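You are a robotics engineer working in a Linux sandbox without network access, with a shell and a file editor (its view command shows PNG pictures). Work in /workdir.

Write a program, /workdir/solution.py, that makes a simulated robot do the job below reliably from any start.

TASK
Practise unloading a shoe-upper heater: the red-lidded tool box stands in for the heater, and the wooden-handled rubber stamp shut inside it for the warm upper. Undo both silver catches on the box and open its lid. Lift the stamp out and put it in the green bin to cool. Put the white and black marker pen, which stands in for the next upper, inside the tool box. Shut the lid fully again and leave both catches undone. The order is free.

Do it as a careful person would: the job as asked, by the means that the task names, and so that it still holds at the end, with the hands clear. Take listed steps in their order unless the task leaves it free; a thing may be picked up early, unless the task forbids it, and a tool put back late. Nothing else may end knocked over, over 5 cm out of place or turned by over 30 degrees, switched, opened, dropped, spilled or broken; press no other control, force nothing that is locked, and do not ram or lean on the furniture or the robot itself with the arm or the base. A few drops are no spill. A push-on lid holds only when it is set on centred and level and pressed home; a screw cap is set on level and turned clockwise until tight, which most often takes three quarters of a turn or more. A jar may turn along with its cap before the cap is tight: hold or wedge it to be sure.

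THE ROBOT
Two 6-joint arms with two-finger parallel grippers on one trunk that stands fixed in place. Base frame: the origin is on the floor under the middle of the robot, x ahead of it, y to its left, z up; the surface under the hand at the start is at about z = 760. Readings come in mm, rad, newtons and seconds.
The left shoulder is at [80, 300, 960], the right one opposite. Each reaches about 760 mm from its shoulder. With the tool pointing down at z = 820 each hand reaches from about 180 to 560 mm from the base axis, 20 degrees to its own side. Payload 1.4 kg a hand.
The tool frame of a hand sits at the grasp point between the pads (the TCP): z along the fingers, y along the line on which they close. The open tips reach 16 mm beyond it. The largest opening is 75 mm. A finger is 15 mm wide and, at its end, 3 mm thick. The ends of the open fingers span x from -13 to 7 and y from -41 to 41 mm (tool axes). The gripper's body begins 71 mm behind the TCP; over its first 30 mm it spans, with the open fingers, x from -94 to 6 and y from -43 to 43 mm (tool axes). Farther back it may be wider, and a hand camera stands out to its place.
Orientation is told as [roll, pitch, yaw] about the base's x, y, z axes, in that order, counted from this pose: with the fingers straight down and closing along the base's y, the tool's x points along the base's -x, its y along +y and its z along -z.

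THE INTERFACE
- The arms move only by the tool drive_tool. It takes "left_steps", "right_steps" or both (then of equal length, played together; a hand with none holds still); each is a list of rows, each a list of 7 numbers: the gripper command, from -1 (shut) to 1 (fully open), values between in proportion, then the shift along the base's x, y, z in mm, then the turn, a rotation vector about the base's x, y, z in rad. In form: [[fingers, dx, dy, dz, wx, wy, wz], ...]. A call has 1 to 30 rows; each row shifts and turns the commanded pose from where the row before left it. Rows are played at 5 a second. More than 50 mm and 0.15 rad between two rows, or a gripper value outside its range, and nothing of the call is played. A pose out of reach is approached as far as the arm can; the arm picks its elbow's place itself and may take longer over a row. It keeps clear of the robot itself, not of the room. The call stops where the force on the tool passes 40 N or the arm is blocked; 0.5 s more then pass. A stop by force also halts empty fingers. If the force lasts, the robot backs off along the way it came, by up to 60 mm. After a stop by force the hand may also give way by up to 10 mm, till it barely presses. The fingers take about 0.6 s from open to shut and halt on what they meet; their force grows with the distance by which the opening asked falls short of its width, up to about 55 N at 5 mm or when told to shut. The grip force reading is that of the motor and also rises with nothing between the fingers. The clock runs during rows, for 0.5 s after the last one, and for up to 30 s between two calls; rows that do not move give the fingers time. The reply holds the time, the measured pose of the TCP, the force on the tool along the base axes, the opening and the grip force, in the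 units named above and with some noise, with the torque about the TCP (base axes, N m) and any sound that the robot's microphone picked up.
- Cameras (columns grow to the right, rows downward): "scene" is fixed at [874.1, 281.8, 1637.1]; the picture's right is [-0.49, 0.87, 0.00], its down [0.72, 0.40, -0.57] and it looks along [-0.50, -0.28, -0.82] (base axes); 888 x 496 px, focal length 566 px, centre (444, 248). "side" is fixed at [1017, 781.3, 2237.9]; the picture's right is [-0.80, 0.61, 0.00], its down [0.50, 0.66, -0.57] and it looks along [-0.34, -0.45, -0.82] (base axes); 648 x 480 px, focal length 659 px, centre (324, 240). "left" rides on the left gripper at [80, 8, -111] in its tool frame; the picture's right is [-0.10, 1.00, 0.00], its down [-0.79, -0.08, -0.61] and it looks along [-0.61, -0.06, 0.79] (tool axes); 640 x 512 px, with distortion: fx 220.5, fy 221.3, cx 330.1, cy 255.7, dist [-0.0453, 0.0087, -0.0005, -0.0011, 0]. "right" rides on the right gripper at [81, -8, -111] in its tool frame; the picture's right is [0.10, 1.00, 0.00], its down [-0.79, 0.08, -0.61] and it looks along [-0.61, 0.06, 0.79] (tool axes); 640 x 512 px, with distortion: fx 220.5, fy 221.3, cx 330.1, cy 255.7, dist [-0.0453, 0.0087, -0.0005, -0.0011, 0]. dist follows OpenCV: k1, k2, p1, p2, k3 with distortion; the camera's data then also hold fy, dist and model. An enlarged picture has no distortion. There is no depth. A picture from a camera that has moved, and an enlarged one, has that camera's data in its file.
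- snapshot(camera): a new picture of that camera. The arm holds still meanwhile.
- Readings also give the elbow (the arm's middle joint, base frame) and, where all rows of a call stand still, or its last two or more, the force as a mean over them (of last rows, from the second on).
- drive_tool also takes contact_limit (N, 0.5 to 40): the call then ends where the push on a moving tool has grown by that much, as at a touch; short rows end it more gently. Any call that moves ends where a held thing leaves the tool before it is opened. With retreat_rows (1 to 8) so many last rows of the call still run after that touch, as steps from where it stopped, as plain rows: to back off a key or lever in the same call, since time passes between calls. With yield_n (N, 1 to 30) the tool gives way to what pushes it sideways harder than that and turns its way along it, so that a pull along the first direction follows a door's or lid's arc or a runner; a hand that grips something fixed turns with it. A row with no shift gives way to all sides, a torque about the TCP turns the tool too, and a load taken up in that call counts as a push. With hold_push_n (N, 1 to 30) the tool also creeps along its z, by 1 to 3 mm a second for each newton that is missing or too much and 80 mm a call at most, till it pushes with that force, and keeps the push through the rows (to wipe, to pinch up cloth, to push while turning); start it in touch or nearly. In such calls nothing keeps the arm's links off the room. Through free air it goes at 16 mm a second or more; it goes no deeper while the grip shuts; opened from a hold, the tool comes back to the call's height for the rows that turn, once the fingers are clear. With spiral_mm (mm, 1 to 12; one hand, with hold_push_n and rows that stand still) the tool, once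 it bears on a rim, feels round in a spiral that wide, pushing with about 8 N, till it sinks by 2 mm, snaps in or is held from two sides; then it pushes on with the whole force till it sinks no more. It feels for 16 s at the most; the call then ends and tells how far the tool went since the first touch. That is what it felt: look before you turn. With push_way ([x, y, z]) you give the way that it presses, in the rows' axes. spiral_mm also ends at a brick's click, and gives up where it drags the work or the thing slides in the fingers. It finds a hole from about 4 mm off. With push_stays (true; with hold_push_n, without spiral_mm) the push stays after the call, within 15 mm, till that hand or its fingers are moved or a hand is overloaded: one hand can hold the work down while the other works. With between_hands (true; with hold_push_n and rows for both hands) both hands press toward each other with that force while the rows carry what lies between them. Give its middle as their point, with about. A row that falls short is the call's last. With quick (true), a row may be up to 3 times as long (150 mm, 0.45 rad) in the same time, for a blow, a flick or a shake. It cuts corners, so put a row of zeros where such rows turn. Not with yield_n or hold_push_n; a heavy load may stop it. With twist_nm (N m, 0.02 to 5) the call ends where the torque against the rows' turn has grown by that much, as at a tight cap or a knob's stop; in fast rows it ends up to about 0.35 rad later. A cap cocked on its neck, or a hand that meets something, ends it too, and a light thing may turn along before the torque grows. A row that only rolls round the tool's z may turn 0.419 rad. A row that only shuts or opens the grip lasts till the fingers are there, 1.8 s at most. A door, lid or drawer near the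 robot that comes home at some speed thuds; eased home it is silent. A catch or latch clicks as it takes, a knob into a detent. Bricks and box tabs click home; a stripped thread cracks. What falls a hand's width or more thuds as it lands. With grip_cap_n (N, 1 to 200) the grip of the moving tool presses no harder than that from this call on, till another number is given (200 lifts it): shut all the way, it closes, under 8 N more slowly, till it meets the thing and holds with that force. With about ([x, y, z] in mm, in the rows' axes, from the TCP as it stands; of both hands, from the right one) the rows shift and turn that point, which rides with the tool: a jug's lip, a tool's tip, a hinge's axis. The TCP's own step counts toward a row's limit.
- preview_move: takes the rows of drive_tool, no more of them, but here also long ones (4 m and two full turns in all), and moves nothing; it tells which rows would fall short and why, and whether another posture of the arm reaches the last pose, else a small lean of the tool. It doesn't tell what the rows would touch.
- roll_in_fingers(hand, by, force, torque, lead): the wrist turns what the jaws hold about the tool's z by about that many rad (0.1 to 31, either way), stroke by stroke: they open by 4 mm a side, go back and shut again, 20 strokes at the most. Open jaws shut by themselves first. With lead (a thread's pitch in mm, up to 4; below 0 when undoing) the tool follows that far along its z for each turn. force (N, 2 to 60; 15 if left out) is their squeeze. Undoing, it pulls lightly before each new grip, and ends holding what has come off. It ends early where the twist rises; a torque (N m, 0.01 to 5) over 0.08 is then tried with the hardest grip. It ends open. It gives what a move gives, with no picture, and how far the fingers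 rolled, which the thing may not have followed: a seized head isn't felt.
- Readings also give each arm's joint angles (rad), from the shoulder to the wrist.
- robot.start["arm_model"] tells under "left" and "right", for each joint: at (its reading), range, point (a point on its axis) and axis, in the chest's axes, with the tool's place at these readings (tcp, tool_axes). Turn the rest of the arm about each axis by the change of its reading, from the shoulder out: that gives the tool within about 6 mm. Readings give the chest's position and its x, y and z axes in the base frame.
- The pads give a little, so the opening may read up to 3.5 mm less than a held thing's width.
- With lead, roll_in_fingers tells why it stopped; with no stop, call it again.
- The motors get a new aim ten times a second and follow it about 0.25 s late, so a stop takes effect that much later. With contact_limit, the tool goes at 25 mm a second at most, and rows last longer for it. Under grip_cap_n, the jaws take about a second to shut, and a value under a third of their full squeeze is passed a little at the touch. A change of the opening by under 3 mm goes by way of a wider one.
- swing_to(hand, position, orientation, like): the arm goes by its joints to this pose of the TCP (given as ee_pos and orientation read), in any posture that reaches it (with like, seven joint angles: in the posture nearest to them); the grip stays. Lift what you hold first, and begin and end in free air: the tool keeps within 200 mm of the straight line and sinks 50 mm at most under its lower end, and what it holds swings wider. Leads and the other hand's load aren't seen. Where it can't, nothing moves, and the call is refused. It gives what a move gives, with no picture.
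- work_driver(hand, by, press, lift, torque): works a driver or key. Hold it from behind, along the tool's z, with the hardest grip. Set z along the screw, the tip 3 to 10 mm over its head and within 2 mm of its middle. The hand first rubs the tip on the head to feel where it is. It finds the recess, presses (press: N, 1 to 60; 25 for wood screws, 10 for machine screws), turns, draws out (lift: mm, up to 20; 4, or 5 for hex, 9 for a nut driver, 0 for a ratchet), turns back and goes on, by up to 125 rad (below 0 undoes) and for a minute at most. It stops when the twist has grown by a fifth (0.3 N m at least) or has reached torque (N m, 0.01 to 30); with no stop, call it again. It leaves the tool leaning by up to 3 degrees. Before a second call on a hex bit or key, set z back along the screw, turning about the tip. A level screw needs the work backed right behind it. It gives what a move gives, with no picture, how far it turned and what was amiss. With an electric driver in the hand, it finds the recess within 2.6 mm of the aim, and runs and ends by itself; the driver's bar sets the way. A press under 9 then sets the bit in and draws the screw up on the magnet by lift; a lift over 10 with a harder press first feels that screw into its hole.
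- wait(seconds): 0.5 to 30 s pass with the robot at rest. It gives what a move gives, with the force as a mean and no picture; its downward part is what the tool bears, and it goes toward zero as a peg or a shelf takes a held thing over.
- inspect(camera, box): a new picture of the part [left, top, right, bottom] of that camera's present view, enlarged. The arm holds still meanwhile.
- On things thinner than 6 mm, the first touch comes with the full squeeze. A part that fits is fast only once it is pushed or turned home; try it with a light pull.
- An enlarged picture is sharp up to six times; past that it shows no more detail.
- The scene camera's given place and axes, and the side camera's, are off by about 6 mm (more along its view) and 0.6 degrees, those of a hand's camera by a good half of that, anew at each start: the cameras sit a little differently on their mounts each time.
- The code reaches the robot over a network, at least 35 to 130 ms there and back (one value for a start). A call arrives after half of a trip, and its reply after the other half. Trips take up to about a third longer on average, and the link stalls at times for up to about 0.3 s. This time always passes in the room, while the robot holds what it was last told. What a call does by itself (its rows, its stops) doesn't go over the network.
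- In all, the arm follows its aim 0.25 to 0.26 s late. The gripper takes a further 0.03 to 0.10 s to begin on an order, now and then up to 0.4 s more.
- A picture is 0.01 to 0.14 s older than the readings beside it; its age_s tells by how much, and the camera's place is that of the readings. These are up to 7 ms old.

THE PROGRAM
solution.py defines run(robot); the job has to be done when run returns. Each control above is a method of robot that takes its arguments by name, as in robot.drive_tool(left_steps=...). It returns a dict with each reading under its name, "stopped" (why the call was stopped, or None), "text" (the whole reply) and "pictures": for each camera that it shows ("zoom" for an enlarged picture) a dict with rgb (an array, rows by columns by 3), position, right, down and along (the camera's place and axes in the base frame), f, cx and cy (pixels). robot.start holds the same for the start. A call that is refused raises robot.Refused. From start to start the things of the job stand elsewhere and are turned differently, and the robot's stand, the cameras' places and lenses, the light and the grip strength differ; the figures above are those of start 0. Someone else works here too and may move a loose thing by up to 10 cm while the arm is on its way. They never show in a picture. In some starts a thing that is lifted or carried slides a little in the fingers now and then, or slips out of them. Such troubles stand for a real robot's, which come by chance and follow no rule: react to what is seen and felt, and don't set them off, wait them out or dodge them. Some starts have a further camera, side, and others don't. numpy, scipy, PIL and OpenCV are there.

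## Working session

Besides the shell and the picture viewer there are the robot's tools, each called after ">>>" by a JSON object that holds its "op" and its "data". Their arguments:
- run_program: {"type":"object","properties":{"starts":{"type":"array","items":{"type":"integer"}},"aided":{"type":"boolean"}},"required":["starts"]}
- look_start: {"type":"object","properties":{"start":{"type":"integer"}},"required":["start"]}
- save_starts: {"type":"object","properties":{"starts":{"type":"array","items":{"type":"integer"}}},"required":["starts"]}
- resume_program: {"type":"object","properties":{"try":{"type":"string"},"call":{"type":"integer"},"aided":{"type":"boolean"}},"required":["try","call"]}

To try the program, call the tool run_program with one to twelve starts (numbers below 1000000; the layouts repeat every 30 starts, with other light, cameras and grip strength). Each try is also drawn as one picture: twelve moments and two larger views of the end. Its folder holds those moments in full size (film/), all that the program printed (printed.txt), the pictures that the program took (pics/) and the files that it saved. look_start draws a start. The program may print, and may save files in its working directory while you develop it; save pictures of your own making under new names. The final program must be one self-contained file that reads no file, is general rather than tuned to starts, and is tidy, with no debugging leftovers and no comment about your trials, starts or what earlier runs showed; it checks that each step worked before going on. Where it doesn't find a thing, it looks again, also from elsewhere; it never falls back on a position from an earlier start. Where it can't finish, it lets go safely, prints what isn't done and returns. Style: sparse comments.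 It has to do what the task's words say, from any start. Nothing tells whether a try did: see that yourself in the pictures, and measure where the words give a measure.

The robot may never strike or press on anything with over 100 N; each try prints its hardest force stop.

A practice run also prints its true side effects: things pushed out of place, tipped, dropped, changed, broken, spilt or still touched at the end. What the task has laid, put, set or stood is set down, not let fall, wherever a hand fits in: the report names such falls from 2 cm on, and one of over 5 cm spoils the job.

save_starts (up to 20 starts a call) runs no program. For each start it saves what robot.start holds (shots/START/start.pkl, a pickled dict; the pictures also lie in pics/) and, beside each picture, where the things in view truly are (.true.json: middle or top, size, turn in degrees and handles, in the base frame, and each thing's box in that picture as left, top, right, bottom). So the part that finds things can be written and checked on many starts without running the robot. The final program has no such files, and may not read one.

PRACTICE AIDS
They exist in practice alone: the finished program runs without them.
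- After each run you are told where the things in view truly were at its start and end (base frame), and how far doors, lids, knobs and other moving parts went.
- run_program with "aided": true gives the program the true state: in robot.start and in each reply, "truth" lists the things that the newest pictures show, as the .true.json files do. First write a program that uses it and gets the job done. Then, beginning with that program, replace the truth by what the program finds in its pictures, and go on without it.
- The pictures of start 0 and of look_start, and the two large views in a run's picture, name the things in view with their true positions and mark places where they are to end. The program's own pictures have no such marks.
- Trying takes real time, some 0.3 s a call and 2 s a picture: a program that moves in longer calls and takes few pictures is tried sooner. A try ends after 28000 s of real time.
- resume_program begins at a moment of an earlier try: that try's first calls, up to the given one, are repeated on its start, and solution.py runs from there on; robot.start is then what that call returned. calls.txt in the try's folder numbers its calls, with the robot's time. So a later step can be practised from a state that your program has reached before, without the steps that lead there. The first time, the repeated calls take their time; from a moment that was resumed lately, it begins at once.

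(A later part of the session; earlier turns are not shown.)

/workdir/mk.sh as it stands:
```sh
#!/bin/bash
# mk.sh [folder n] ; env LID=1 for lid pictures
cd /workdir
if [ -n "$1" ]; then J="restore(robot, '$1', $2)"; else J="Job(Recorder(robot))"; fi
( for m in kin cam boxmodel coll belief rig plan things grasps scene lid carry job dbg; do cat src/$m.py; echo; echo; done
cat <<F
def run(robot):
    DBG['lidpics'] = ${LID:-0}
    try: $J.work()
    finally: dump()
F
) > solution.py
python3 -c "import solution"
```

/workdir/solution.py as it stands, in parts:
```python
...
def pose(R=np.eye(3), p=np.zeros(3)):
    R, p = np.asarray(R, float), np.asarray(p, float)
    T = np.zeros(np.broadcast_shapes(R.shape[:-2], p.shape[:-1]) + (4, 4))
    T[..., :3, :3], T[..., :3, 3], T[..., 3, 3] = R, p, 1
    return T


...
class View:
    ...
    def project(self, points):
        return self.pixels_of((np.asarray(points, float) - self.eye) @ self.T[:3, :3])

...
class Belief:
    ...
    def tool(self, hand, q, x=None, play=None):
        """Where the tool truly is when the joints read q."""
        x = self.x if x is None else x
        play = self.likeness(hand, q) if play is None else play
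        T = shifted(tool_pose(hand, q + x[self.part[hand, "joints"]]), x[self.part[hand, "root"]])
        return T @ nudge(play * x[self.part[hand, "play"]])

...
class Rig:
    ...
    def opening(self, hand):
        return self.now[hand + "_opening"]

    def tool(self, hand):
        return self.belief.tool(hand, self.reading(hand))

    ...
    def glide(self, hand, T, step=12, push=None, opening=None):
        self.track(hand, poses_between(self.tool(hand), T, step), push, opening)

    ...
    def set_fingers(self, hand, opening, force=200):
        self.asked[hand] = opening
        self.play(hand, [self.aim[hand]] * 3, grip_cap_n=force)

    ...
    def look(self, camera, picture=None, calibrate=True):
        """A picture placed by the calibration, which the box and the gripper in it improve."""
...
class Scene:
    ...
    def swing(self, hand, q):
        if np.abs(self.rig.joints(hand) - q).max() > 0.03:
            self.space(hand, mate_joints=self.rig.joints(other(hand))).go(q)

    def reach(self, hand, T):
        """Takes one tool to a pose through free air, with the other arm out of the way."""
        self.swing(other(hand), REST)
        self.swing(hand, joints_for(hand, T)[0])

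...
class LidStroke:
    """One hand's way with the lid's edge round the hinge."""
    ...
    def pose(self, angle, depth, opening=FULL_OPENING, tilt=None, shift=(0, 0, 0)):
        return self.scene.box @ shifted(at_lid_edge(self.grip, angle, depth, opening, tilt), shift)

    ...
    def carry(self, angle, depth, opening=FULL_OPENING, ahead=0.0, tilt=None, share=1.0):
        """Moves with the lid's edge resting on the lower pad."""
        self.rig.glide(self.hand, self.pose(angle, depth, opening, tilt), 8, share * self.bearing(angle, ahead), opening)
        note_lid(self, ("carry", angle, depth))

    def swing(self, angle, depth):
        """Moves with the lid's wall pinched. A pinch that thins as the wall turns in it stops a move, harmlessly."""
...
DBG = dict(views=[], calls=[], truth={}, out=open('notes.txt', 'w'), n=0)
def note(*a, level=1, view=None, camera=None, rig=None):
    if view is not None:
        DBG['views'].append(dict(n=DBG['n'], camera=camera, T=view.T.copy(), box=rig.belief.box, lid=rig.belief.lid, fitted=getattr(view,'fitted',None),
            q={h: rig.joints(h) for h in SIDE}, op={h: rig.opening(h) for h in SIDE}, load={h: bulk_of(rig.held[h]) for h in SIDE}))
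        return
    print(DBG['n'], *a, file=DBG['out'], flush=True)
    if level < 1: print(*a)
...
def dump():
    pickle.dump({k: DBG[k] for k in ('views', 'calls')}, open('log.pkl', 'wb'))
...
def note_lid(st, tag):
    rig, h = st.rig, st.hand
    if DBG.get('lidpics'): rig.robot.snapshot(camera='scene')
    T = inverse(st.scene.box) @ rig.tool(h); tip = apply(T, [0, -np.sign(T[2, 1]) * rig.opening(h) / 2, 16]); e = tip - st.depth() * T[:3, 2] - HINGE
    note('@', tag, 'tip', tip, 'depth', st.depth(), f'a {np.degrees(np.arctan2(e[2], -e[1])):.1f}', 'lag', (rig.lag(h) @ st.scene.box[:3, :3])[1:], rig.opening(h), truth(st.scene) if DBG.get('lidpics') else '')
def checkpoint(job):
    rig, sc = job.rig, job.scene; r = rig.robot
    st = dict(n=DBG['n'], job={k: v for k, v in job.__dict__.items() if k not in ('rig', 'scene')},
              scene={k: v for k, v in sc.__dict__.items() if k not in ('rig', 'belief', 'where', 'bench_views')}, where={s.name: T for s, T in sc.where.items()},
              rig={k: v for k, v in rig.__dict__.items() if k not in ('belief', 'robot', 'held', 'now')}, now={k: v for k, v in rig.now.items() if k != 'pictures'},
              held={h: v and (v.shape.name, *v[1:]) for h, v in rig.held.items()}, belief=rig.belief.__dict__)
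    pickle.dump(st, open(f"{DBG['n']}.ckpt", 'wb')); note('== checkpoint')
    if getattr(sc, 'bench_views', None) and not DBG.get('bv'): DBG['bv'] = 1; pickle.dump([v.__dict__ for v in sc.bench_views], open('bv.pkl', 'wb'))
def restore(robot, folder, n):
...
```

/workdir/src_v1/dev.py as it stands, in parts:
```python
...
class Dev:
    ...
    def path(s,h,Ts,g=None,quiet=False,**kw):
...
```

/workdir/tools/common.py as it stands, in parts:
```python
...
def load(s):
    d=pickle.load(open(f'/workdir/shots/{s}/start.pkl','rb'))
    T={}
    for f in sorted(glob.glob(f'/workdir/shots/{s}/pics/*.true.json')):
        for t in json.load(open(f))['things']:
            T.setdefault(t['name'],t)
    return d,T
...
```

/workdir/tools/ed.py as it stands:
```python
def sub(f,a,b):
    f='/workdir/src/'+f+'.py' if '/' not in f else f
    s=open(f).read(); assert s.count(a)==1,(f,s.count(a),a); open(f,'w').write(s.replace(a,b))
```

>>> {"op": "resume_program", "data": {"try": "017_start0", "call": 12, "aided": true}}

```text
start 0: the program ran to its end; ended at 279 s after 224 calls; force stops 0; side effects: none; picture: runs/020_start0/film.png
truly, at the start (base frame, mm): left tool box catch middle [574.0, 220.0, 880.0], turned to 0.1 degrees (shut 0.0, open 80.0); right tool box catch middle [416.0, 62.0, 880.0], turned to 0.1 degrees (shut 0.0, open 80.0); tool box lid middle [575.0, 62.0, 927.0], turned to -0.0 degrees (shut 0.0, open 105.0); rubber stamp middle [541.0, 25.0, 803.0], turned -135.0 degrees; counting bin middle [359.0, -173.0, 795.0], turned -143.0 degrees; marker pen middle [551.0, -180.0, 769.0], turned -131.0 degrees; tool box middle [575.0, 62.0, 821.0], turned -135.0 degrees; ink pad middle [438.0, -368.0, 768.0], turned -135.0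 degrees; battery fan speed dial middle [582.0, -469.0, 807.0], turned to 0.0 degrees (shut 0.0, open 120.0); paper packing slip middle [161.0, -210.0, 760.0], its own corners [[173.0, -120.0, 761.0], [72.0, -228.0, 760.0], [148.0, -300.0, 760.0], [249.0, -192.0, 761.0]], 100% lying open; battery fan middle [576.0, -539.0, 959.0], turned 175.0 degrees; battery fan vanes middle [579.0, -497.0, 1025.0], turned to 0.0 degrees (shut 0.0, open 180.0); reject bin middle [732.0, -414.0, 805.0], turned -135.0 degrees; rusty small nut middle [728.0, -438.0, 769.0], turned -90.0 degrees; small washer middle [778.0, -273.0, 765.0], turned -106.0 degrees; small washer middle [788.0, -302.0, 765.0], turned -113.0 degrees
truly, at the end (base frame, mm): left tool box catch middle [538.0, 252.0, 854.0], turned to 80.0 degrees (shut 0.0, open 80.0); right tool box catch middle [380.0, 94.0, 854.0], turned to 80.0 degrees (shut 0.0, open 80.0); tool box lid middle [548.0, 84.0, 927.0], turned to -0.0 degrees (shut 0.0, open 105.0); rubber stamp middle [359.0, -172.0, 803.0], turned -154.0 degrees; counting bin middle [359.0, -173.0, 795.0], turned -143.0 degrees; tool box middle [548.0, 84.0, 821.0], turned -135.0 degrees; battery fan vanes middle [579.0, -497.0, 1025.0], turned to 0.0 degrees (shut 0.0, open 180.0); ink pad middle [438.0, -368.0, 768.0], turned -135.0 degrees; battery fan middle [576.0, -539.0, 959.0], turned 175.0 degrees; battery fan speed dial middle [582.0, -469.0, 807.0], turned to 0.0 degrees (shut 0.0, open 120.0); paper packing slip middle [161.0, -210.0, 760.0], its own corners [[173.0, -120.0, 761.0], [72.0, -228.0, 760.0], [148.0, -300.0, 760.0], [249.0, -192.0, 761.0]], 100% lying open
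truly, parts that move: left tool box catch turns from 0 (shut) to 80 (open) degrees: 0.1 at the start, 0 to 80 on the way, 80 at the end; right tool box catch turns from 0 (shut) to 80 (open) degrees: 0.1 at the start, 0 to 80 on the way, 80 at the end; tool box lid turns from 0 (shut) to 105 (open) degrees: -0 at the start, -0 to 105 on the way, -0 at the end; battery fan speed dial turns from 0 (shut) to 120 (open) degrees: 0 at the start, 0 to 0 on the way, 0 at the end; battery fan vanes turns from 0 (shut) to 180 (open) degrees: 0 at the start, 0 to 0 on the way, 0 at the end
```

```bash
cd /workdir; ./nn 20 66 | grep -v "match\|green bin" | sed -E 's/box \[[^]]*\] -1[0-9.]* true/true/'
```

```text
67 @ ('carry', 54, 24) tip [0.2 7.4 291.6] depth 28 a 52.5 lag [-0.6 -13.1] 46.8 true [576 60] -135.0 [80.0, 80.0, 51.0]
69 @ ('carry', 62, (28)) tip [0.7 36.7 304.7] depth 46 a 56.5 lag [0.5 -12] 34.7 true [576 60] -135.0 [80.0, 80.0, 53.8]
71 @ narrow tip [0 44 305.2] depth 47 a 58.0 lag [-0.2 -3.9] 32.1 true [575 60] -135.0 [80.0, 80.0, 56.2]
73 @ pinch tip [0.1 43.4 310.6] depth 43 a 59.7 lag [0.3 -5.5] 18.0 true [575 60] -135.0 [80.0, 80.0, 56.9]
74 stopped stopped in row 5 (left hand): the held thing left the tool; the commanded pose is now the measured one
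76 @ ('swing', 72, 28) tip [-0.4 68.1 326.4] depth 27 a 71.9 lag [-2.1 -0.4] 9.9 true [575 61] -135.0 [80.0, 80.0, 65.7]
78 @ ('swing', 80, 28) tip [-1.1 96.3 331.6] depth 19 a 82.1 lag [-2.2 2.5] 8.0 true [575 61] -135.0 [80.0, 80.0, 74.0]
81 @ ('swing', 90.5, 28) tip [-1.4 131.1 329.6] depth 31 a 88.4 lag [-4.3 1.1] 7.9 true [575 61] -135.0 [80.0, 80.0, 83.6]
83 @ ('swing', 101, 28) tip [-2.1 168.6 322] depth 25 a 100.7 lag [-2.6 -1.3] 7.9 true [575 61] -135.0 [80.0, 80.0, 94.1]
89 read_lid [0.0, 0.98] [3, 3, 0.012] true [575 61] -135.0 [80.0, 80.0, 105.0]
92 stamp [49 0.3 43] up 1.0 err [-3 4 0] yaw -1
92 == checkpoint
92 grasp left 6776 [-3 5.2 23.2] z [-0.7 2.5 -9.7] y [-2.7 -9.4 -2.2]
95 again stamp [50.9 -0.9 43] up 1.0 err [-5 3.5 0] yaw -6
95 grasp left 6776 [-3 5.2 23.2] z [-0.7 2.5 -9.7] y [-2.7 -9.4 -2.2]
99 again stamp [53.4 -1.3 43] up 1.0 err [-7.1 2.1 0] yaw -3
99 grasp left 6776 [-3 5.2 23.2] z [-0.7 2.5 -9.7] y [-2.7 -9.4 -2.2]
104 settle 4 3.3
107 down [1.3 -0.2 -0.5]
108 gripped 29.1 [-0.1 0.4 -1.7]
109 == checkpoint
109 place [318 10.1 43] z [0.2 2.6 -9.7] y [-5.6 -8 -2.2]
112 place [320.2 10.6 43] z [0.2 2.6 -9.7] y [-5.6 -8 -2.2]
115 place [320.1 8.6 43] z [0.2 2.6 -9.7] y [-5.6 -8 -2.2]
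120 set down [0.8 -2.7 -2.7] [2.8 -5.9 7.8]
126 again stamp [319.1 15.2 43] up 1.0 err [-2.7 -0.1 0] yaw -3
126 == checkpoint
126 grasp right 16712 [-34.5 0 39.5] z [-6.4 0 -7.7] y [-0 -10 0]
130 again marker pen [189.5 151.3 9] up 1.0 err [-6.8 3.8 0] yaw -4
130 grasp right 16712 [-34.5 0 39.5] z [-6.4 0 -7.7] y [-0 -10 0]
134 again marker pen False
134 grasp right 16712 [-34.5 0 39.5] z [-6.4 0 -7.7] y [-0 -10 0]
139 settle 4 4.7
141 down [2.3 -0.2 -0.8]
142 gripped 19.2 [2.3 -0.6 -1.2]
143 == checkpoint
143 handover [(0), np.int64(20), np.int64(90), np.int64(180), np.float64(21.0)] [np.int64(130), np.int64(-20), np.int64(190), np.int64(340), np.int64(-20), np.int64(-40)]
155 settle 4 1.1
156 taken 16.0 19.2 [-1.2 0.2 -10.2] [3.3 -0.4 -2.9]
159 == checkpoint
159 place [0 -0 20.4] z [-3.4 1.6 -9.3] y [-0 -9.8 -1.7]
163 place [-0 -0 20.4] z [-3.4 1.6 -9.3] y [-0 -9.8 -1.7]
166 place [0 -0 20.4] z [-3.4 1.6 -9.3] y [-0 -9.8 -1.7]
171 settle 4 0.7
173 set down [1.5 -2.4 -1.1] [4.5 -6.9 9.8]
179 again marker pen [0.5 -1.6 13] up 1.0 err [-3.3 5.4 -1] yaw 0
179 == checkpoint
179 stroke left [0 -90 0 0 80]
186 @ pinch tip [2.1 185.3 315.5] depth 0 a 112.5 lag [-1.8 -3.1] 13.5 true [575 61] -135.0 [80.0, 80.0, 105.0]
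188 @ ('swing', 100, 23) tip [-1.6 162.7 323.4] depth 0 a 105.9 lag [2 -11.1] 12.7 true [575 61] -135.0 [80.0, 80.0, 99.0]
190 @ ('swing', 94, 23) tip [-1.6 142.6 326.3] depth 47 a 87.1 lag [3.1 -9.2] 12.1 true [575 61] -135.0 [80.0, 80.0, 93.3]
192 @ ('swing', 86, 23) tip [-1.6 113.5 330.1] depth 38 a 81.6 lag [2.7 -4.7] 11.2 true [575 61] -135.0 [80.0, 80.0, 85.2]
195 @ ('swing', 75, 23) tip [-0.2 74.8 329.7] depth 0 a 81.4 lag [2.7 -0.5] 10.6 true [575 61] -135.0 [80.0, 80.0, 74.5]
197 @ ('swing', 64, 23) tip [0.3 38.2 316.2] depth 21 a 64.8 lag [3.2 -1.9] 11.2 true [575 61] -135.0 [80.0, 80.0, 63.8]
200 @ ('swing', 55, 23) tip [0.7 10.7 299.7] depth 21 a 56.1 lag [2.8 -0.6] 14.3 true [575 61] -135.0 [80.0, 80.0, 55.2]
202 @ ('carry', 46, 28) tip [1.2 -9.8 278.3] depth 25 a 47.3 lag [4.1 -19.3] 44.8 true [556 77] -135.0 [80.0, 80.0, 45.2]
204 @ ('carry', 30, 30) tip [1.6 -42 225.5] depth 34 a 29.0 lag [5.8 -32.5] 75.1 true [554 78] -135.0 [80.0, 80.0, 27.3]
206 @ ('carry', 16, (34)) tip [2.3 -55.7 183.8] depth 36 a 17.9 lag [1.9 -15.3] 75.1 true [554 78] -135.0 [80.0, 80.0, 17.5]
208 @ ('carry', 12, (34)) tip [2.6 -59.1 165] depth 38 a 14.2 lag [-2.5 -29.5] 75.1 true [554 78] -135.0 [80.0, 80.0, 15.2]
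210 half 12.000000000000002 true [554 78] -135.0 [80.0, 80.0, 15.2]
212 @ ('carry', 9, 15) tip [2.5 -78.1 158.2] depth 21 a 11.0 lag [1.3 -27.1] 75.1 true [553 79] -135.0 [80.0, 80.0, 12.3]
214 @ ('carry', 3, 12) tip [3.1 -85.6 133.8] depth 17 a 4.0 lag [-0.2 -17.5] 75.1 true [553 79] -135.0 [80.0, 80.0, 5.6]
216 @ ('carry', 1.2, 9) tip [2.6 -91.3 124.6] depth 11 a 1.1 lag [-0 -11.5] 75.1 true [553 79] -135.0 [80.0, 80.0, 3.2]
218 @ ('carry', 1, 4) tip [3.7 -95.4 124.5] depth 7 a 0.7 lag [0.6 -19.1] 75.1 true [553 79] -135.0 [80.0, 80.0, 2.8]
220 @ ('carry', 1, 0) tip [2.5 -100.1 124] depth 2 a 0.2 lag [1.2 -18] 75.1 true [553 79] -135.0 [80.0, 80.0, 2.4]
222 @ ('carry', 0.8, -4) tip [2.2 -104.9 123.9] depth 0 a -0.0 lag [-0.9 -21.4] 75.1 true [553 79] -135.0 [80.0, 80.0, 2.0]
224 @ ('carry', 0, -6) tip [3.2 -106.5 123.3] depth 0 a -0.2 lag [0.7 -13.1] 75.1 true [553 79] -135.0 [80.0, 80.0, 1.9]
226 @ down tip [2.5 -106.9 122.5] depth 0 a -0.4 lag [5.7 8.4] 75.0 true [553 79] -135.0 [80.0, 80.0, 1.8]
228 heard thud
231 read_lid [0.95, 0.0] [15, 15, 0.06] true [549 83] -135.0 [80.0, 80.0, -0.0]
231 == checkpoint
233 catch 112.0 0.9 true [549 83] -135.0 [80.0, 80.0, -0.0]
235 catch -112.0 0.85 true [549 83] -135.0 [80.0, 80.0, -0.0]
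235 == checkpoint
```

```bash
cd /workdir/tools; cat > calls.py <<'E'
from common import *
import os
d=glob.glob(f'/workdir/runs/{int(sys.argv[1]):03d}_*')[0]; L=pickle.load(open(d+'/log.pkl','rb'))
n0=min(int(os.path.basename(f)[:-5]) for f in glob.glob(d+'/[0-9]*.ckpt'))
for i,(name,kw,c) in enumerate(L['calls']):
    if int(sys.argv[2])<=i+n0<=int(sys.argv[3]) and name=='drive_tool':
        h='left' if 'left_steps' in kw else 'right'; r=np.array(kw[h+'_steps'])
        print(i+n0,h,'t',c['time_s'],'cap',kw.get('grip_cap_n'),'op',c[h+'_opening'],c[h+'_grasp_force'],'F',c[h+'_wrist_force'],'rows',len(r),'fing',((r[[0,-1],0]+1)*37.5),r[:,1:4].sum(0))
        if len(sys.argv)>4: print(r)
E
python3 calls.py 20 196 203; python3 calls.py 20 201 201 v; python3 calls.py 20 62 75
```

```text
196 left t 248.3 cap None op 11.2 11.0 F [3.0, -2.9, -2.2] rows 7 fing [0. 0.] [-27.12  25.5  -12.89]
198 left t 249.5 cap 6 op 11.2 6.1 F [2.8, -1.7, -1.1] rows 3 fing [0. 0.] [0. 0. 0.]
199 left t 251.4 cap None op 14.3 5.2 F [0.5, -0.4, -0.6] rows 6 fing [0. 0.] [-18.89  18.56 -15.48]
201 left t 252.6 cap None op 44.8 0.6 F [4.6, -2.3, -3.5] rows 3 fing [17.3 45. ] [-14.38  16.09  13.93]
203 left t 254.7 cap None op 75.1 0.2 F [5.6, -4.2, -4.1] rows 7 fing [45. 75.] [-22.66  23.25 -23.96]
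201 left t 252.6 cap None op 44.8 0.6 F [4.6, -2.3, -3.5] rows 3 fing [17.3 45. ] [-14.38  16.09  13.93]
[[-0.54 -5.84  6.05 19.66 -0.01 -0.05  0.01]
 [-0.17 -4.27  5.02 -2.85  0.02  0.02  0.  ]
 [ 0.2  -4.27  5.02 -2.88  0.02  0.02  0.  ]]
63 left t 83.8 cap 8 op 74.5 0.2 F [0.9, 0.9, -4.8] rows 3 fing [75. 75.] [0. 0. 0.]
64 left t 86.0 cap None op 59.3 0.7 F [-6.1, 4.3, -0.8] rows 8 fing [75. 60.] [ 33.12 -30.66  24.62]
66 left t 88.4 cap None op 46.8 0.9 F [-1.9, 1.6, -1.1] rows 6 fing [60. 45.] [ 22.78 -23.69  18.9 ]
68 left t 89.8 cap None op 34.7 0.7 F [-5.2, 3.6, -2.1] rows 4 fing [45. 32.] [ 19.24 -19.42   4.74]
70 left t 90.7 cap None op 32.1 0.4 F [-4.6, 3.4, -2.7] rows 1 fing [32. 32.] [ 6.23 -5.27 -9.15]
72 left t 92.9 cap 8 op 18.0 10.6 F [-4.5, 1.2, -0.5] rows 3 fing [0. 0.] [0. 0. 0.]
74 left t 94.9 cap None op 10.9 24.5 F [5.4, -3.3, 0.5] rows 5 fing [0. 0.] [ 19.39 -19.17   7.56]
75 left t 95.7 cap None op 9.9 18.0 F [2.8, -0.2, -0.3] rows 1 fing [0. 0.] [ 0.33 -4.15  1.27]
```

```bash
cd /workdir/tools; python3 - <<'E'
from ed import sub
sub('rig',"np.linspace(self.asked[hand], opening, len(aims)) * 2","np.linspace(self.asked[hand], opening, len(aims) + 1)[1:] * 2")
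E
cd ..; LID=1 ./mk.sh 020_start0 179; cat >> solution.py <<'E'
def run(robot):
    DBG['lidpics']=1
    job=restore(robot,'020_start0',179); scene=job.scene; checkpoint(job)
    try:
        stroke = LidStroke(scene, [0], [105]); rig, hand = scene.rig, stroke.hand
        astride = [0, 0, -14]
        scene.reach(hand, stroke.pose(105, -35, 45, shift=astride)); rig.look(hand); rig.set_fingers(hand, 45)
        rig.glide(hand, stroke.pose(105, 25, 45, shift=astride)); rig.set_fingers(hand, 0, 25)
        for angle in (97, 86): stroke.swing(angle, 23)
        rig.set_fingers(hand, 0, 10)
        for angle in (75, 64, 55): stroke.swing(angle, 23)
        def zoom():
            p=rig.look('side',None,False).project(rig.tool(hand)[:3,3]); rig.robot.inspect(camera='side',box=[int(p[0]-54),int(p[1]-40),int(p[0]+54),int(p[1]+40)])
        zoom()
        rig.set_fingers(hand, rig.opening(hand)+6); note_lid(stroke,'loose')
        for a,op in ((55,30),(52,40),(49,45),(46,50),(42,55),(36,65),(30,75)):
            stroke.carry(a, 25, op, share=0.8)
        zoom()
        for a,op in ((42,60),(54,45)): stroke.carry(a, 30, op, 0.3, share=1.2)
        for sh in (1,1.5,2,2.5,3): stroke.carry(54,25,45,share=sh); note('share',sh,rig.now['left_wrist_force'])
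    finally: dump()
E
```

```text
(no output)
```

>>> {"op": "resume_program", "data": {"try": "020_start0", "call": 179, "aided": true}}

```text
start 0: the program ran to its end; ended at 266 s after 50 calls; force stops 0; side effects: tool box lid is still touched; picture: runs/021_start0/film.png
truly, at the start (base frame, mm): left tool box catch middle [574.0, 220.0, 880.0], turned to 0.1 degrees (shut 0.0, open 80.0); right tool box catch middle [416.0, 62.0, 880.0], turned to 0.1 degrees (shut 0.0, open 80.0); tool box lid middle [575.0, 62.0, 927.0], turned to -0.0 degrees (shut 0.0, open 105.0); rubber stamp middle [541.0, 25.0, 803.0], turned -135.0 degrees; counting bin middle [359.0, -173.0, 795.0], turned -143.0 degrees; marker pen middle [551.0, -180.0, 769.0], turned -131.0 degrees; tool box middle [575.0, 62.0, 821.0], turned -135.0 degrees; ink pad middle [438.0, -368.0, 768.0], turned -135.0 degrees; battery fan speed dial middle [582.0, -469.0, 807.0], turned to 0.0 degrees (shut 0.0, open 120.0); paper packing slip middle [161.0, -210.0, 760.0], its own corners [[173.0, -120.0, 761.0], [72.0, -228.0, 760.0], [148.0, -300.0, 760.0], [249.0, -192.0, 761.0]], 100% lying open; battery fan middle [576.0, -539.0, 959.0], turned 175.0 degrees; battery fan vanes middle [579.0, -497.0, 1025.0], turned to 0.0 degrees (shut 0.0, open 180.0); reject bin middle [732.0, -414.0, 805.0], turned -135.0 degrees; rusty small nut middle [728.0, -438.0, 769.0], turned -90.0 degrees; small washer middle [778.0, -273.0, 765.0], turned -106.0 degrees; small washer middle [788.0, -302.0, 765.0], turned -113.0 degrees
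truly, at the end (base frame, mm): left tool box catch middle [557.0, 240.0, 854.0], turned to 80.0 degrees (shut 0.0, open 80.0); right tool box catch middle [393.0, 87.0, 854.0], turned to 80.0 degrees (shut 0.0, open 80.0); tool box lid middle [608.0, 20.0, 994.0], turned to 49.6 degrees (shut 0.0, open 105.0); rubber stamp middle [359.0, -172.0, 803.0], turned -154.0 degrees; counting bin middle [359.0, -173.0, 795.0], turned -143.0 degrees; marker pen middle [559.0, 69.0, 774.0], turned -138.0 degrees; tool box middle [560.0, 72.0, 821.0], turned -137.0 degrees; battery fan vanes middle [579.0, -497.0, 1025.0], turned to 0.0 degrees (shut 0.0, open 180.0); ink pad middle [438.0, -368.0, 768.0], turned -135.0 degrees; battery fan middle [576.0, -539.0, 959.0], turned 175.0 degrees; battery fan speed dial middle [582.0, -469.0, 807.0], turned to 0.0 degrees (shut 0.0, open 120.0); paper packing slip middle [161.0, -210.0, 760.0], its own corners [[173.0, -120.0, 761.0], [72.0, -228.0, 760.0], [148.0, -300.0, 760.0], [249.0, -192.0, 761.0]], 100% lying open
truly, parts that move: left tool box catch turns from 0 (shut) to 80 (open) degrees: 0.1 at the start, 0 to 80 on the way, 80 at the end; right tool box catch turns from 0 (shut) to 80 (open) degrees: 0.1 at the start, 0 to 80 on the way, 80 at the end; tool box lid turns from 0 (shut) to 105 (open) degrees: -0 at the start, -0 to 105 on the way, 49.6 at the end; battery fan speed dial turns from 0 (shut) to 120 (open) degrees: 0 at the start, 0 to 0 on the way, 0 at the end; battery fan vanes turns from 0 (shut) to 180 (open) degrees: 0 at the start, 0 to 0 on the way, 0 at the end
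```

```bash
cd /workdir; sed -i "s#| cut -c1-170#| sed -E 's/box \\\\[[^]]*\\\\] -[0-9.]* true/true/; s/np.(int|float)64//g' | cut -c1-170#" nn; ./nn 21
```

```text
179 == checkpoint
179 stroke left [0 -90 0 0 80]
186 @ ('swing', 97, 23) tip [-1.6 153.1 325.2] depth 0 a 103.2 lag [3 -10.3] 12.5 true [575 61] -135.0 [80.0, 80.0, 96.2]
188 @ ('swing', 86, 23) tip [-0.4 113.4 331.6] depth 24 a 85.4 lag [2.5 -3.6] 11.0 true [575 61] -135.0 [80.0, 80.0, 85.0]
191 @ ('swing', 75, 23) tip [-1 74.1 328.7] depth 17 a 76.5 lag [2.2 -1.4] 10.4 true [575 61] -135.0 [80.0, 80.0, 74.3]
193 @ ('swing', 64, 23) tip [-0.1 36.9 316.5] depth 17 a 65.6 lag [1.9 -1.8] 10.6 true [575 61] -135.0 [80.0, 80.0, 63.3]
195 @ ('swing', 55, 23) tip [0.1 11.2 300.7] depth 19 a 56.9 lag [3.2 0.5] 14.2 true [574 61] -135.0 [80.0, 80.0, 55.5]
199 @ loose tip [-0.1 11.5 295.8] depth 29 a 53.7 lag [3.2 -1.4] 20.1 true [574 61] -135.0 [80.0, 80.0, 53.1]
201 @ ('carry', 55, 25) tip [0.6 12.6 287.6] depth 40 a 50.2 lag [4 -29.7] 30.0 true [574 61] -135.0 [80.0, 80.0, 48.7]
203 @ ('carry', 52, 25) tip [1.3 4.4 273.2] depth 46 a 44.8 lag [6.6 -31.5] 40.1 true [574 61] -135.0 [80.0, 80.0, 43.4]
205 @ ('carry', 49, 25) tip [0.4 -4.7 259.2] depth 47 a 40.5 lag [6.6 -40.4] 45.9 true [574 61] -135.0 [80.0, 80.0, 39.2]
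207 @ ('carry', 46, 25) tip [2 -12.2 253.3] depth 44 a 38.6 lag [7 -40.8] 50.6 true [572 62] -135.0 [80.0, 80.0, 37.1]
209 @ ('carry', 42, 25) tip [3.1 -22.2 242.3] depth 42 a 35.0 lag [7 -42.4] 54.5 true [573.4 63.3] -136.0 [80.0, 80.0, 33.7]
211 @ ('carry', 36, 25) tip [4.2 -36.5 228.7] depth 37 a 30.4 lag [6.1 -39.7] 65.5 true [567.4 65.3] -136.0 [80.0, 80.0, 29.3]
213 @ ('carry', 30, 25) tip [4.1 -46.9 218.1] depth 32 a 27.0 lag [6.7 -33.5] 74.9 true [564.7 68.5] -137.0 [80.0, 80.0, 25.9]
217 @ ('carry', 42, 30) tip [4.7 -18 261.1] depth 33 a 40.9 lag [1.3 -30.2] 60.2 true [563.7 69.5] -137.0 [80.0, 80.0, 39.6]
219 @ ('carry', 54, 30) tip [4.8 12.9 292.3] depth 34 a 52.4 lag [-0.4 -18.7] 45.8 true [561.7 70.5] -137.0 [80.0, 80.0, 50.5]
221 @ ('carry', 54, 25) tip [2.1 8.6 291.8] depth 30 a 52.3 lag [5.6 -23.8] 45.8 true [561.7 70.5] -137.0 [80.0, 80.0, 49.5]
221 share 1 [4.0, -2.2, -2.0]
223 @ ('carry', 54, 25) tip [2.3 9 291.8] depth 30 a 52.4 lag [5.5 -37.2] 45.6 true [561.7 70.5] -137.0 [80.0, 80.0, 49.4]
223 share 1.5 [-5.0, 1.5, -3.2]
225 @ ('carry', 54, 25) tip [1.6 8.8 292.6] depth 29 a 52.7 lag [7.3 -46.9] 45.6 true [561.7 70.5] -137.0 [80.0, 80.0, 49.5]
225 share 2 [1.5, -1.1, -6.4]
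227 @ ('carry', 54, 25) tip [1.6 8.7 293.7] depth 27 a 53.3 lag [9.1 -55.5] 45.7 true [561.7 70.5] -137.0 [80.0, 80.0, 49.6]
227 share 2.5 [2.5, -2.3, -6.7]
229 @ ('carry', 54, 25) tip [2 8.8 293.8] depth 27 a 53.4 lag [11.2 -64.5] 45.9 true [561.7 70.5] -137.0 [80.0, 80.0, 49.6]
229 share 3 [1.1, -0.9, -7.5]
```

```bash
cd /workdir && ls && wc -l src/*.py && cat mk.sh nn && cat src/rig.py
```

```text
mk.sh
nn
notes.txt
pics
runs
shots
solution.py
src
src_v0
src_v1
start0
tools
v
  162 src/belief.py
  153 src/boxmodel.py
   76 src/cam.py
  200 src/carry.py
   53 src/coll.py
   63 src/dbg.py
   69 src/grasps.py
   94 src/job.py
  119 src/kin.py
  207 src/lid.py
   98 src/plan.py
  140 src/rig.py
  146 src/scene.py
  186 src/things.py
 1766 total
#!/bin/bash
# mk.sh [folder n] ; env LID=1 for lid pictures
cd /workdir
if [ -n "$1" ]; then J="restore(robot, '$1', $2)"; else J="Job(Recorder(robot))"; fi
( for m in kin cam boxmodel coll belief rig plan things grasps scene lid carry job dbg; do cat src/$m.py; echo; echo; done
cat <<F
def run(robot):
    DBG['lidpics'] = ${LID:-0}
    try: $J.work()
    finally: dump()
F
) > solution.py
python3 -c "import solution"
#!/bin/bash
# nn RUN [from] [to]
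d=$(ls -d /workdir/runs/$(printf %03d $1)_*); grep -Ev "fit n=|settle [0-3]|match 0\.[0-3]|cheapest" $d/notes.txt | awk -v a=${2:-0} -v b=${3:-9999} '$1>=a && $1<=b' | sed -E 's/ +/ /g; s/\[ /[/g; s/ \]/]/g; s/\.([] ,])/\1/g; s/np\.int64//' | sed -E 's/box \[[^]]*\] -[0-9.]* true/true/; s/np.(int|float)64//g' | cut -c1-170
FULL_OPENING = 75.0
FRICTION_LAG = np.radians([0.15, 0.45, 0.45, 0.35, 0.38, 0.3])
JOINT_STIFFNESS = np.array([80e3, 80e3, 80e3, 10e3, 10e3, 10e3])


class Trouble(Exception):
    """A step that didn't work."""


class Slip(Trouble):
    """A move that ended because something left the fingers."""


Held = namedtuple("Held", "shape in_tool")


def bulk_of(held):
    return held and np.c_[apply(held.in_tool, held.shape.balls[:, :3]), held.shape.balls[:, 3]]


def other(hand):
    return "left" if hand == "right" else "right"


def jacobian(hand, q):
    return slopes(lambda x: tool_pose(hand, x)[:3, 3], q)[1]


def gap_between(A, B):
    return np.linalg.norm(A[:3, 3] - B[:3, 3]), np.linalg.norm(turn_of(A[:3, :3] @ B[:3, :3].T))


def poses_between(A, B, step):
    shift, angle = gap_between(A, B)
    spin = turn_of(B[:3, :3] @ A[:3, :3].T)
    t = np.linspace(0, 1, int(max(shift / step, angle / 0.1)) + 2)[1:, None]
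    return pose(turn(t * spin) @ A[:3, :3], (1 - t) * A[:3, 3] + t * B[:3, 3])


def joints_between(hand, a, b, step):
    probe = tool_pose(hand, np.linspace(a, b, 9))
    shift, angle = 8 * np.max([gap_between(A, B) for A, B in zip(probe, probe[1:])], 0)
    return np.linspace(a, b, int(max(shift / step, angle / 0.135)) + 2)[1:]


class Rig:
    """The robot seen through its calibration: it moves to true poses and takes placed pictures."""

    def __init__(self, robot):
        self.robot, self.now = robot, robot.start
        self.belief = Belief()
        self.fixed_cameras = [name for name in ("scene", "side") if name in robot.start["pictures"]]
        self.aim = {hand: self.reading(hand) for hand in SIDE}
        self.asked = {hand: FULL_OPENING for hand in SIDE}
        self.held = {hand: None for hand in SIDE}

    def reading(self, hand):
        return np.delete(self.now[hand + "_joint angles"], 2)

    def opening(self, hand):
        return self.now[hand + "_opening"]

    def tool(self, hand):
        return self.belief.tool(hand, self.reading(hand))

    def joints(self, hand):
        return joints_for(hand, self.tool(hand))[0]

    def lag(self, hand):
        """How far the tool is held off its command."""
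        return (tool_pose(hand, self.reading(hand)) - tool_pose(hand, self.aim[hand]))[:3, 3]

    def play(self, hand, aims, opening=None, **options):
        """Commands joint readings one after another, the fingers going evenly to a new opening."""
        aims = [self.aim[hand], *aims]
        aims = np.vstack([joints_between(hand, a, b, 42) for a, b in zip(aims, aims[1:])])
        opening = self.asked[hand] if opening is None else opening
        fingers = np.linspace(self.asked[hand], opening, len(aims) + 1)[1:] * 2 / FULL_OPENING - 1
        self.asked[hand] = opening
        for first in range(0, len(aims), 30):
            part = aims[first:first + 30]
            T = tool_pose(hand, np.vstack([self.aim[hand], part]))
            rows = np.c_[np.clip(fingers[first:first + 30], -1, 1), np.diff(T[:, :3, 3], axis=0),
                         turn_of(T[1:, :3, :3] @ np.swapaxes(T[:-1, :3, :3], 1, 2))]
            self.now = self.robot.drive_tool(**{hand + "_steps": rows.tolist()}, **options)
            self.aim[hand] = self.reading(hand) if self.now["stopped"] else part[-1]
            if self.now["stopped"]:
                kind = Slip if "left the tool" in self.now["stopped"] else Trouble
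                raise kind(f"the {hand} arm was stopped: {self.now['stopped']}")

    def track(self, hand, poses, push=None, opening=None):
        """Follows true poses, leading by the joints' friction and by the force to push with."""
        targets = np.array([self.belief.reading_for(hand, T) for T in poses])
        lead, aims = np.clip(self.aim[hand] - self.reading(hand), -FRICTION_LAG, FRICTION_LAG), []
        pushes = np.broadcast_to(np.zeros(3) if push is None else push, (len(targets), 3))
        for before, q, force in zip([self.reading(hand), *targets], targets, pushes):
            lead = np.clip(lead + 2 * (q - before), -FRICTION_LAG, FRICTION_LAG)
            aims.append(q + lead + (force @ jacobian(hand, q) / JOINT_STIFFNESS if force.any() else 0))
        self.play(hand, aims, opening)

    def glide(self, hand, T, step=12, push=None, opening=None):
        self.track(hand, poses_between(self.tool(hand), T, step), push, opening)

    def settle(self, hand, T, within=1.5):
        """Works the tool onto a pose in free air."""
        target = self.belief.reading_for(hand, T)
        for _ in range(5):
            if gap_between(self.tool(hand), T)[0] < within:
                break
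            miss = target - self.reading(hand)
            lead = self.aim[hand] + miss - target
            slack = (np.abs(miss) > 0.002) & (lead * np.sign(miss) < 0.6 * FRICTION_LAG)
            lead = np.where(slack, 0.6 * FRICTION_LAG * np.sign(miss), lead)
            self.play(hand, [target + np.clip(lead, -4 * FRICTION_LAG, 4 * FRICTION_LAG)])
        note(f"   settle {_} {gap_between(self.tool(hand), T)[0]:.1f}", level=2)

    def set_fingers(self, hand, opening, force=200):
        self.asked[hand] = opening
        self.play(hand, [self.aim[hand]] * 3, grip_cap_n=force)

    def release(self, hand, opening):
        self.held[hand], self.asked[hand] = None, self.opening(hand)
        self.play(hand, [self.aim[hand]] * 4, opening)

    def look(self, camera, picture=None, calibrate=True):
        """A picture placed by the calibration, which the box and the gripper in it improve."""
        view = View(picture or self.picture(camera))
        if camera in SIDE and self.opening(camera) > FULL_OPENING - 1:
            self.belief.see_gripper(camera, view)
        camera_at = self.belief.camera_model(camera, view, self.reading(camera) if camera in SIDE else None)
        view.T = camera_at(self.belief.x)
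        for hand in SIDE:
            hide_arm(view, *arm_balls(hand, self.joints(hand), self.opening(hand), bulk_of(self.held[hand])))
        view.fitted = calibrate and self.belief.see_box(camera_at, view)
        view.T = camera_at(self.belief.x)
        note(view=view, camera=camera, rig=self)
        return view

    def picture(self, camera):
        return self.robot.snapshot(camera=camera)["pictures"][camera]
```

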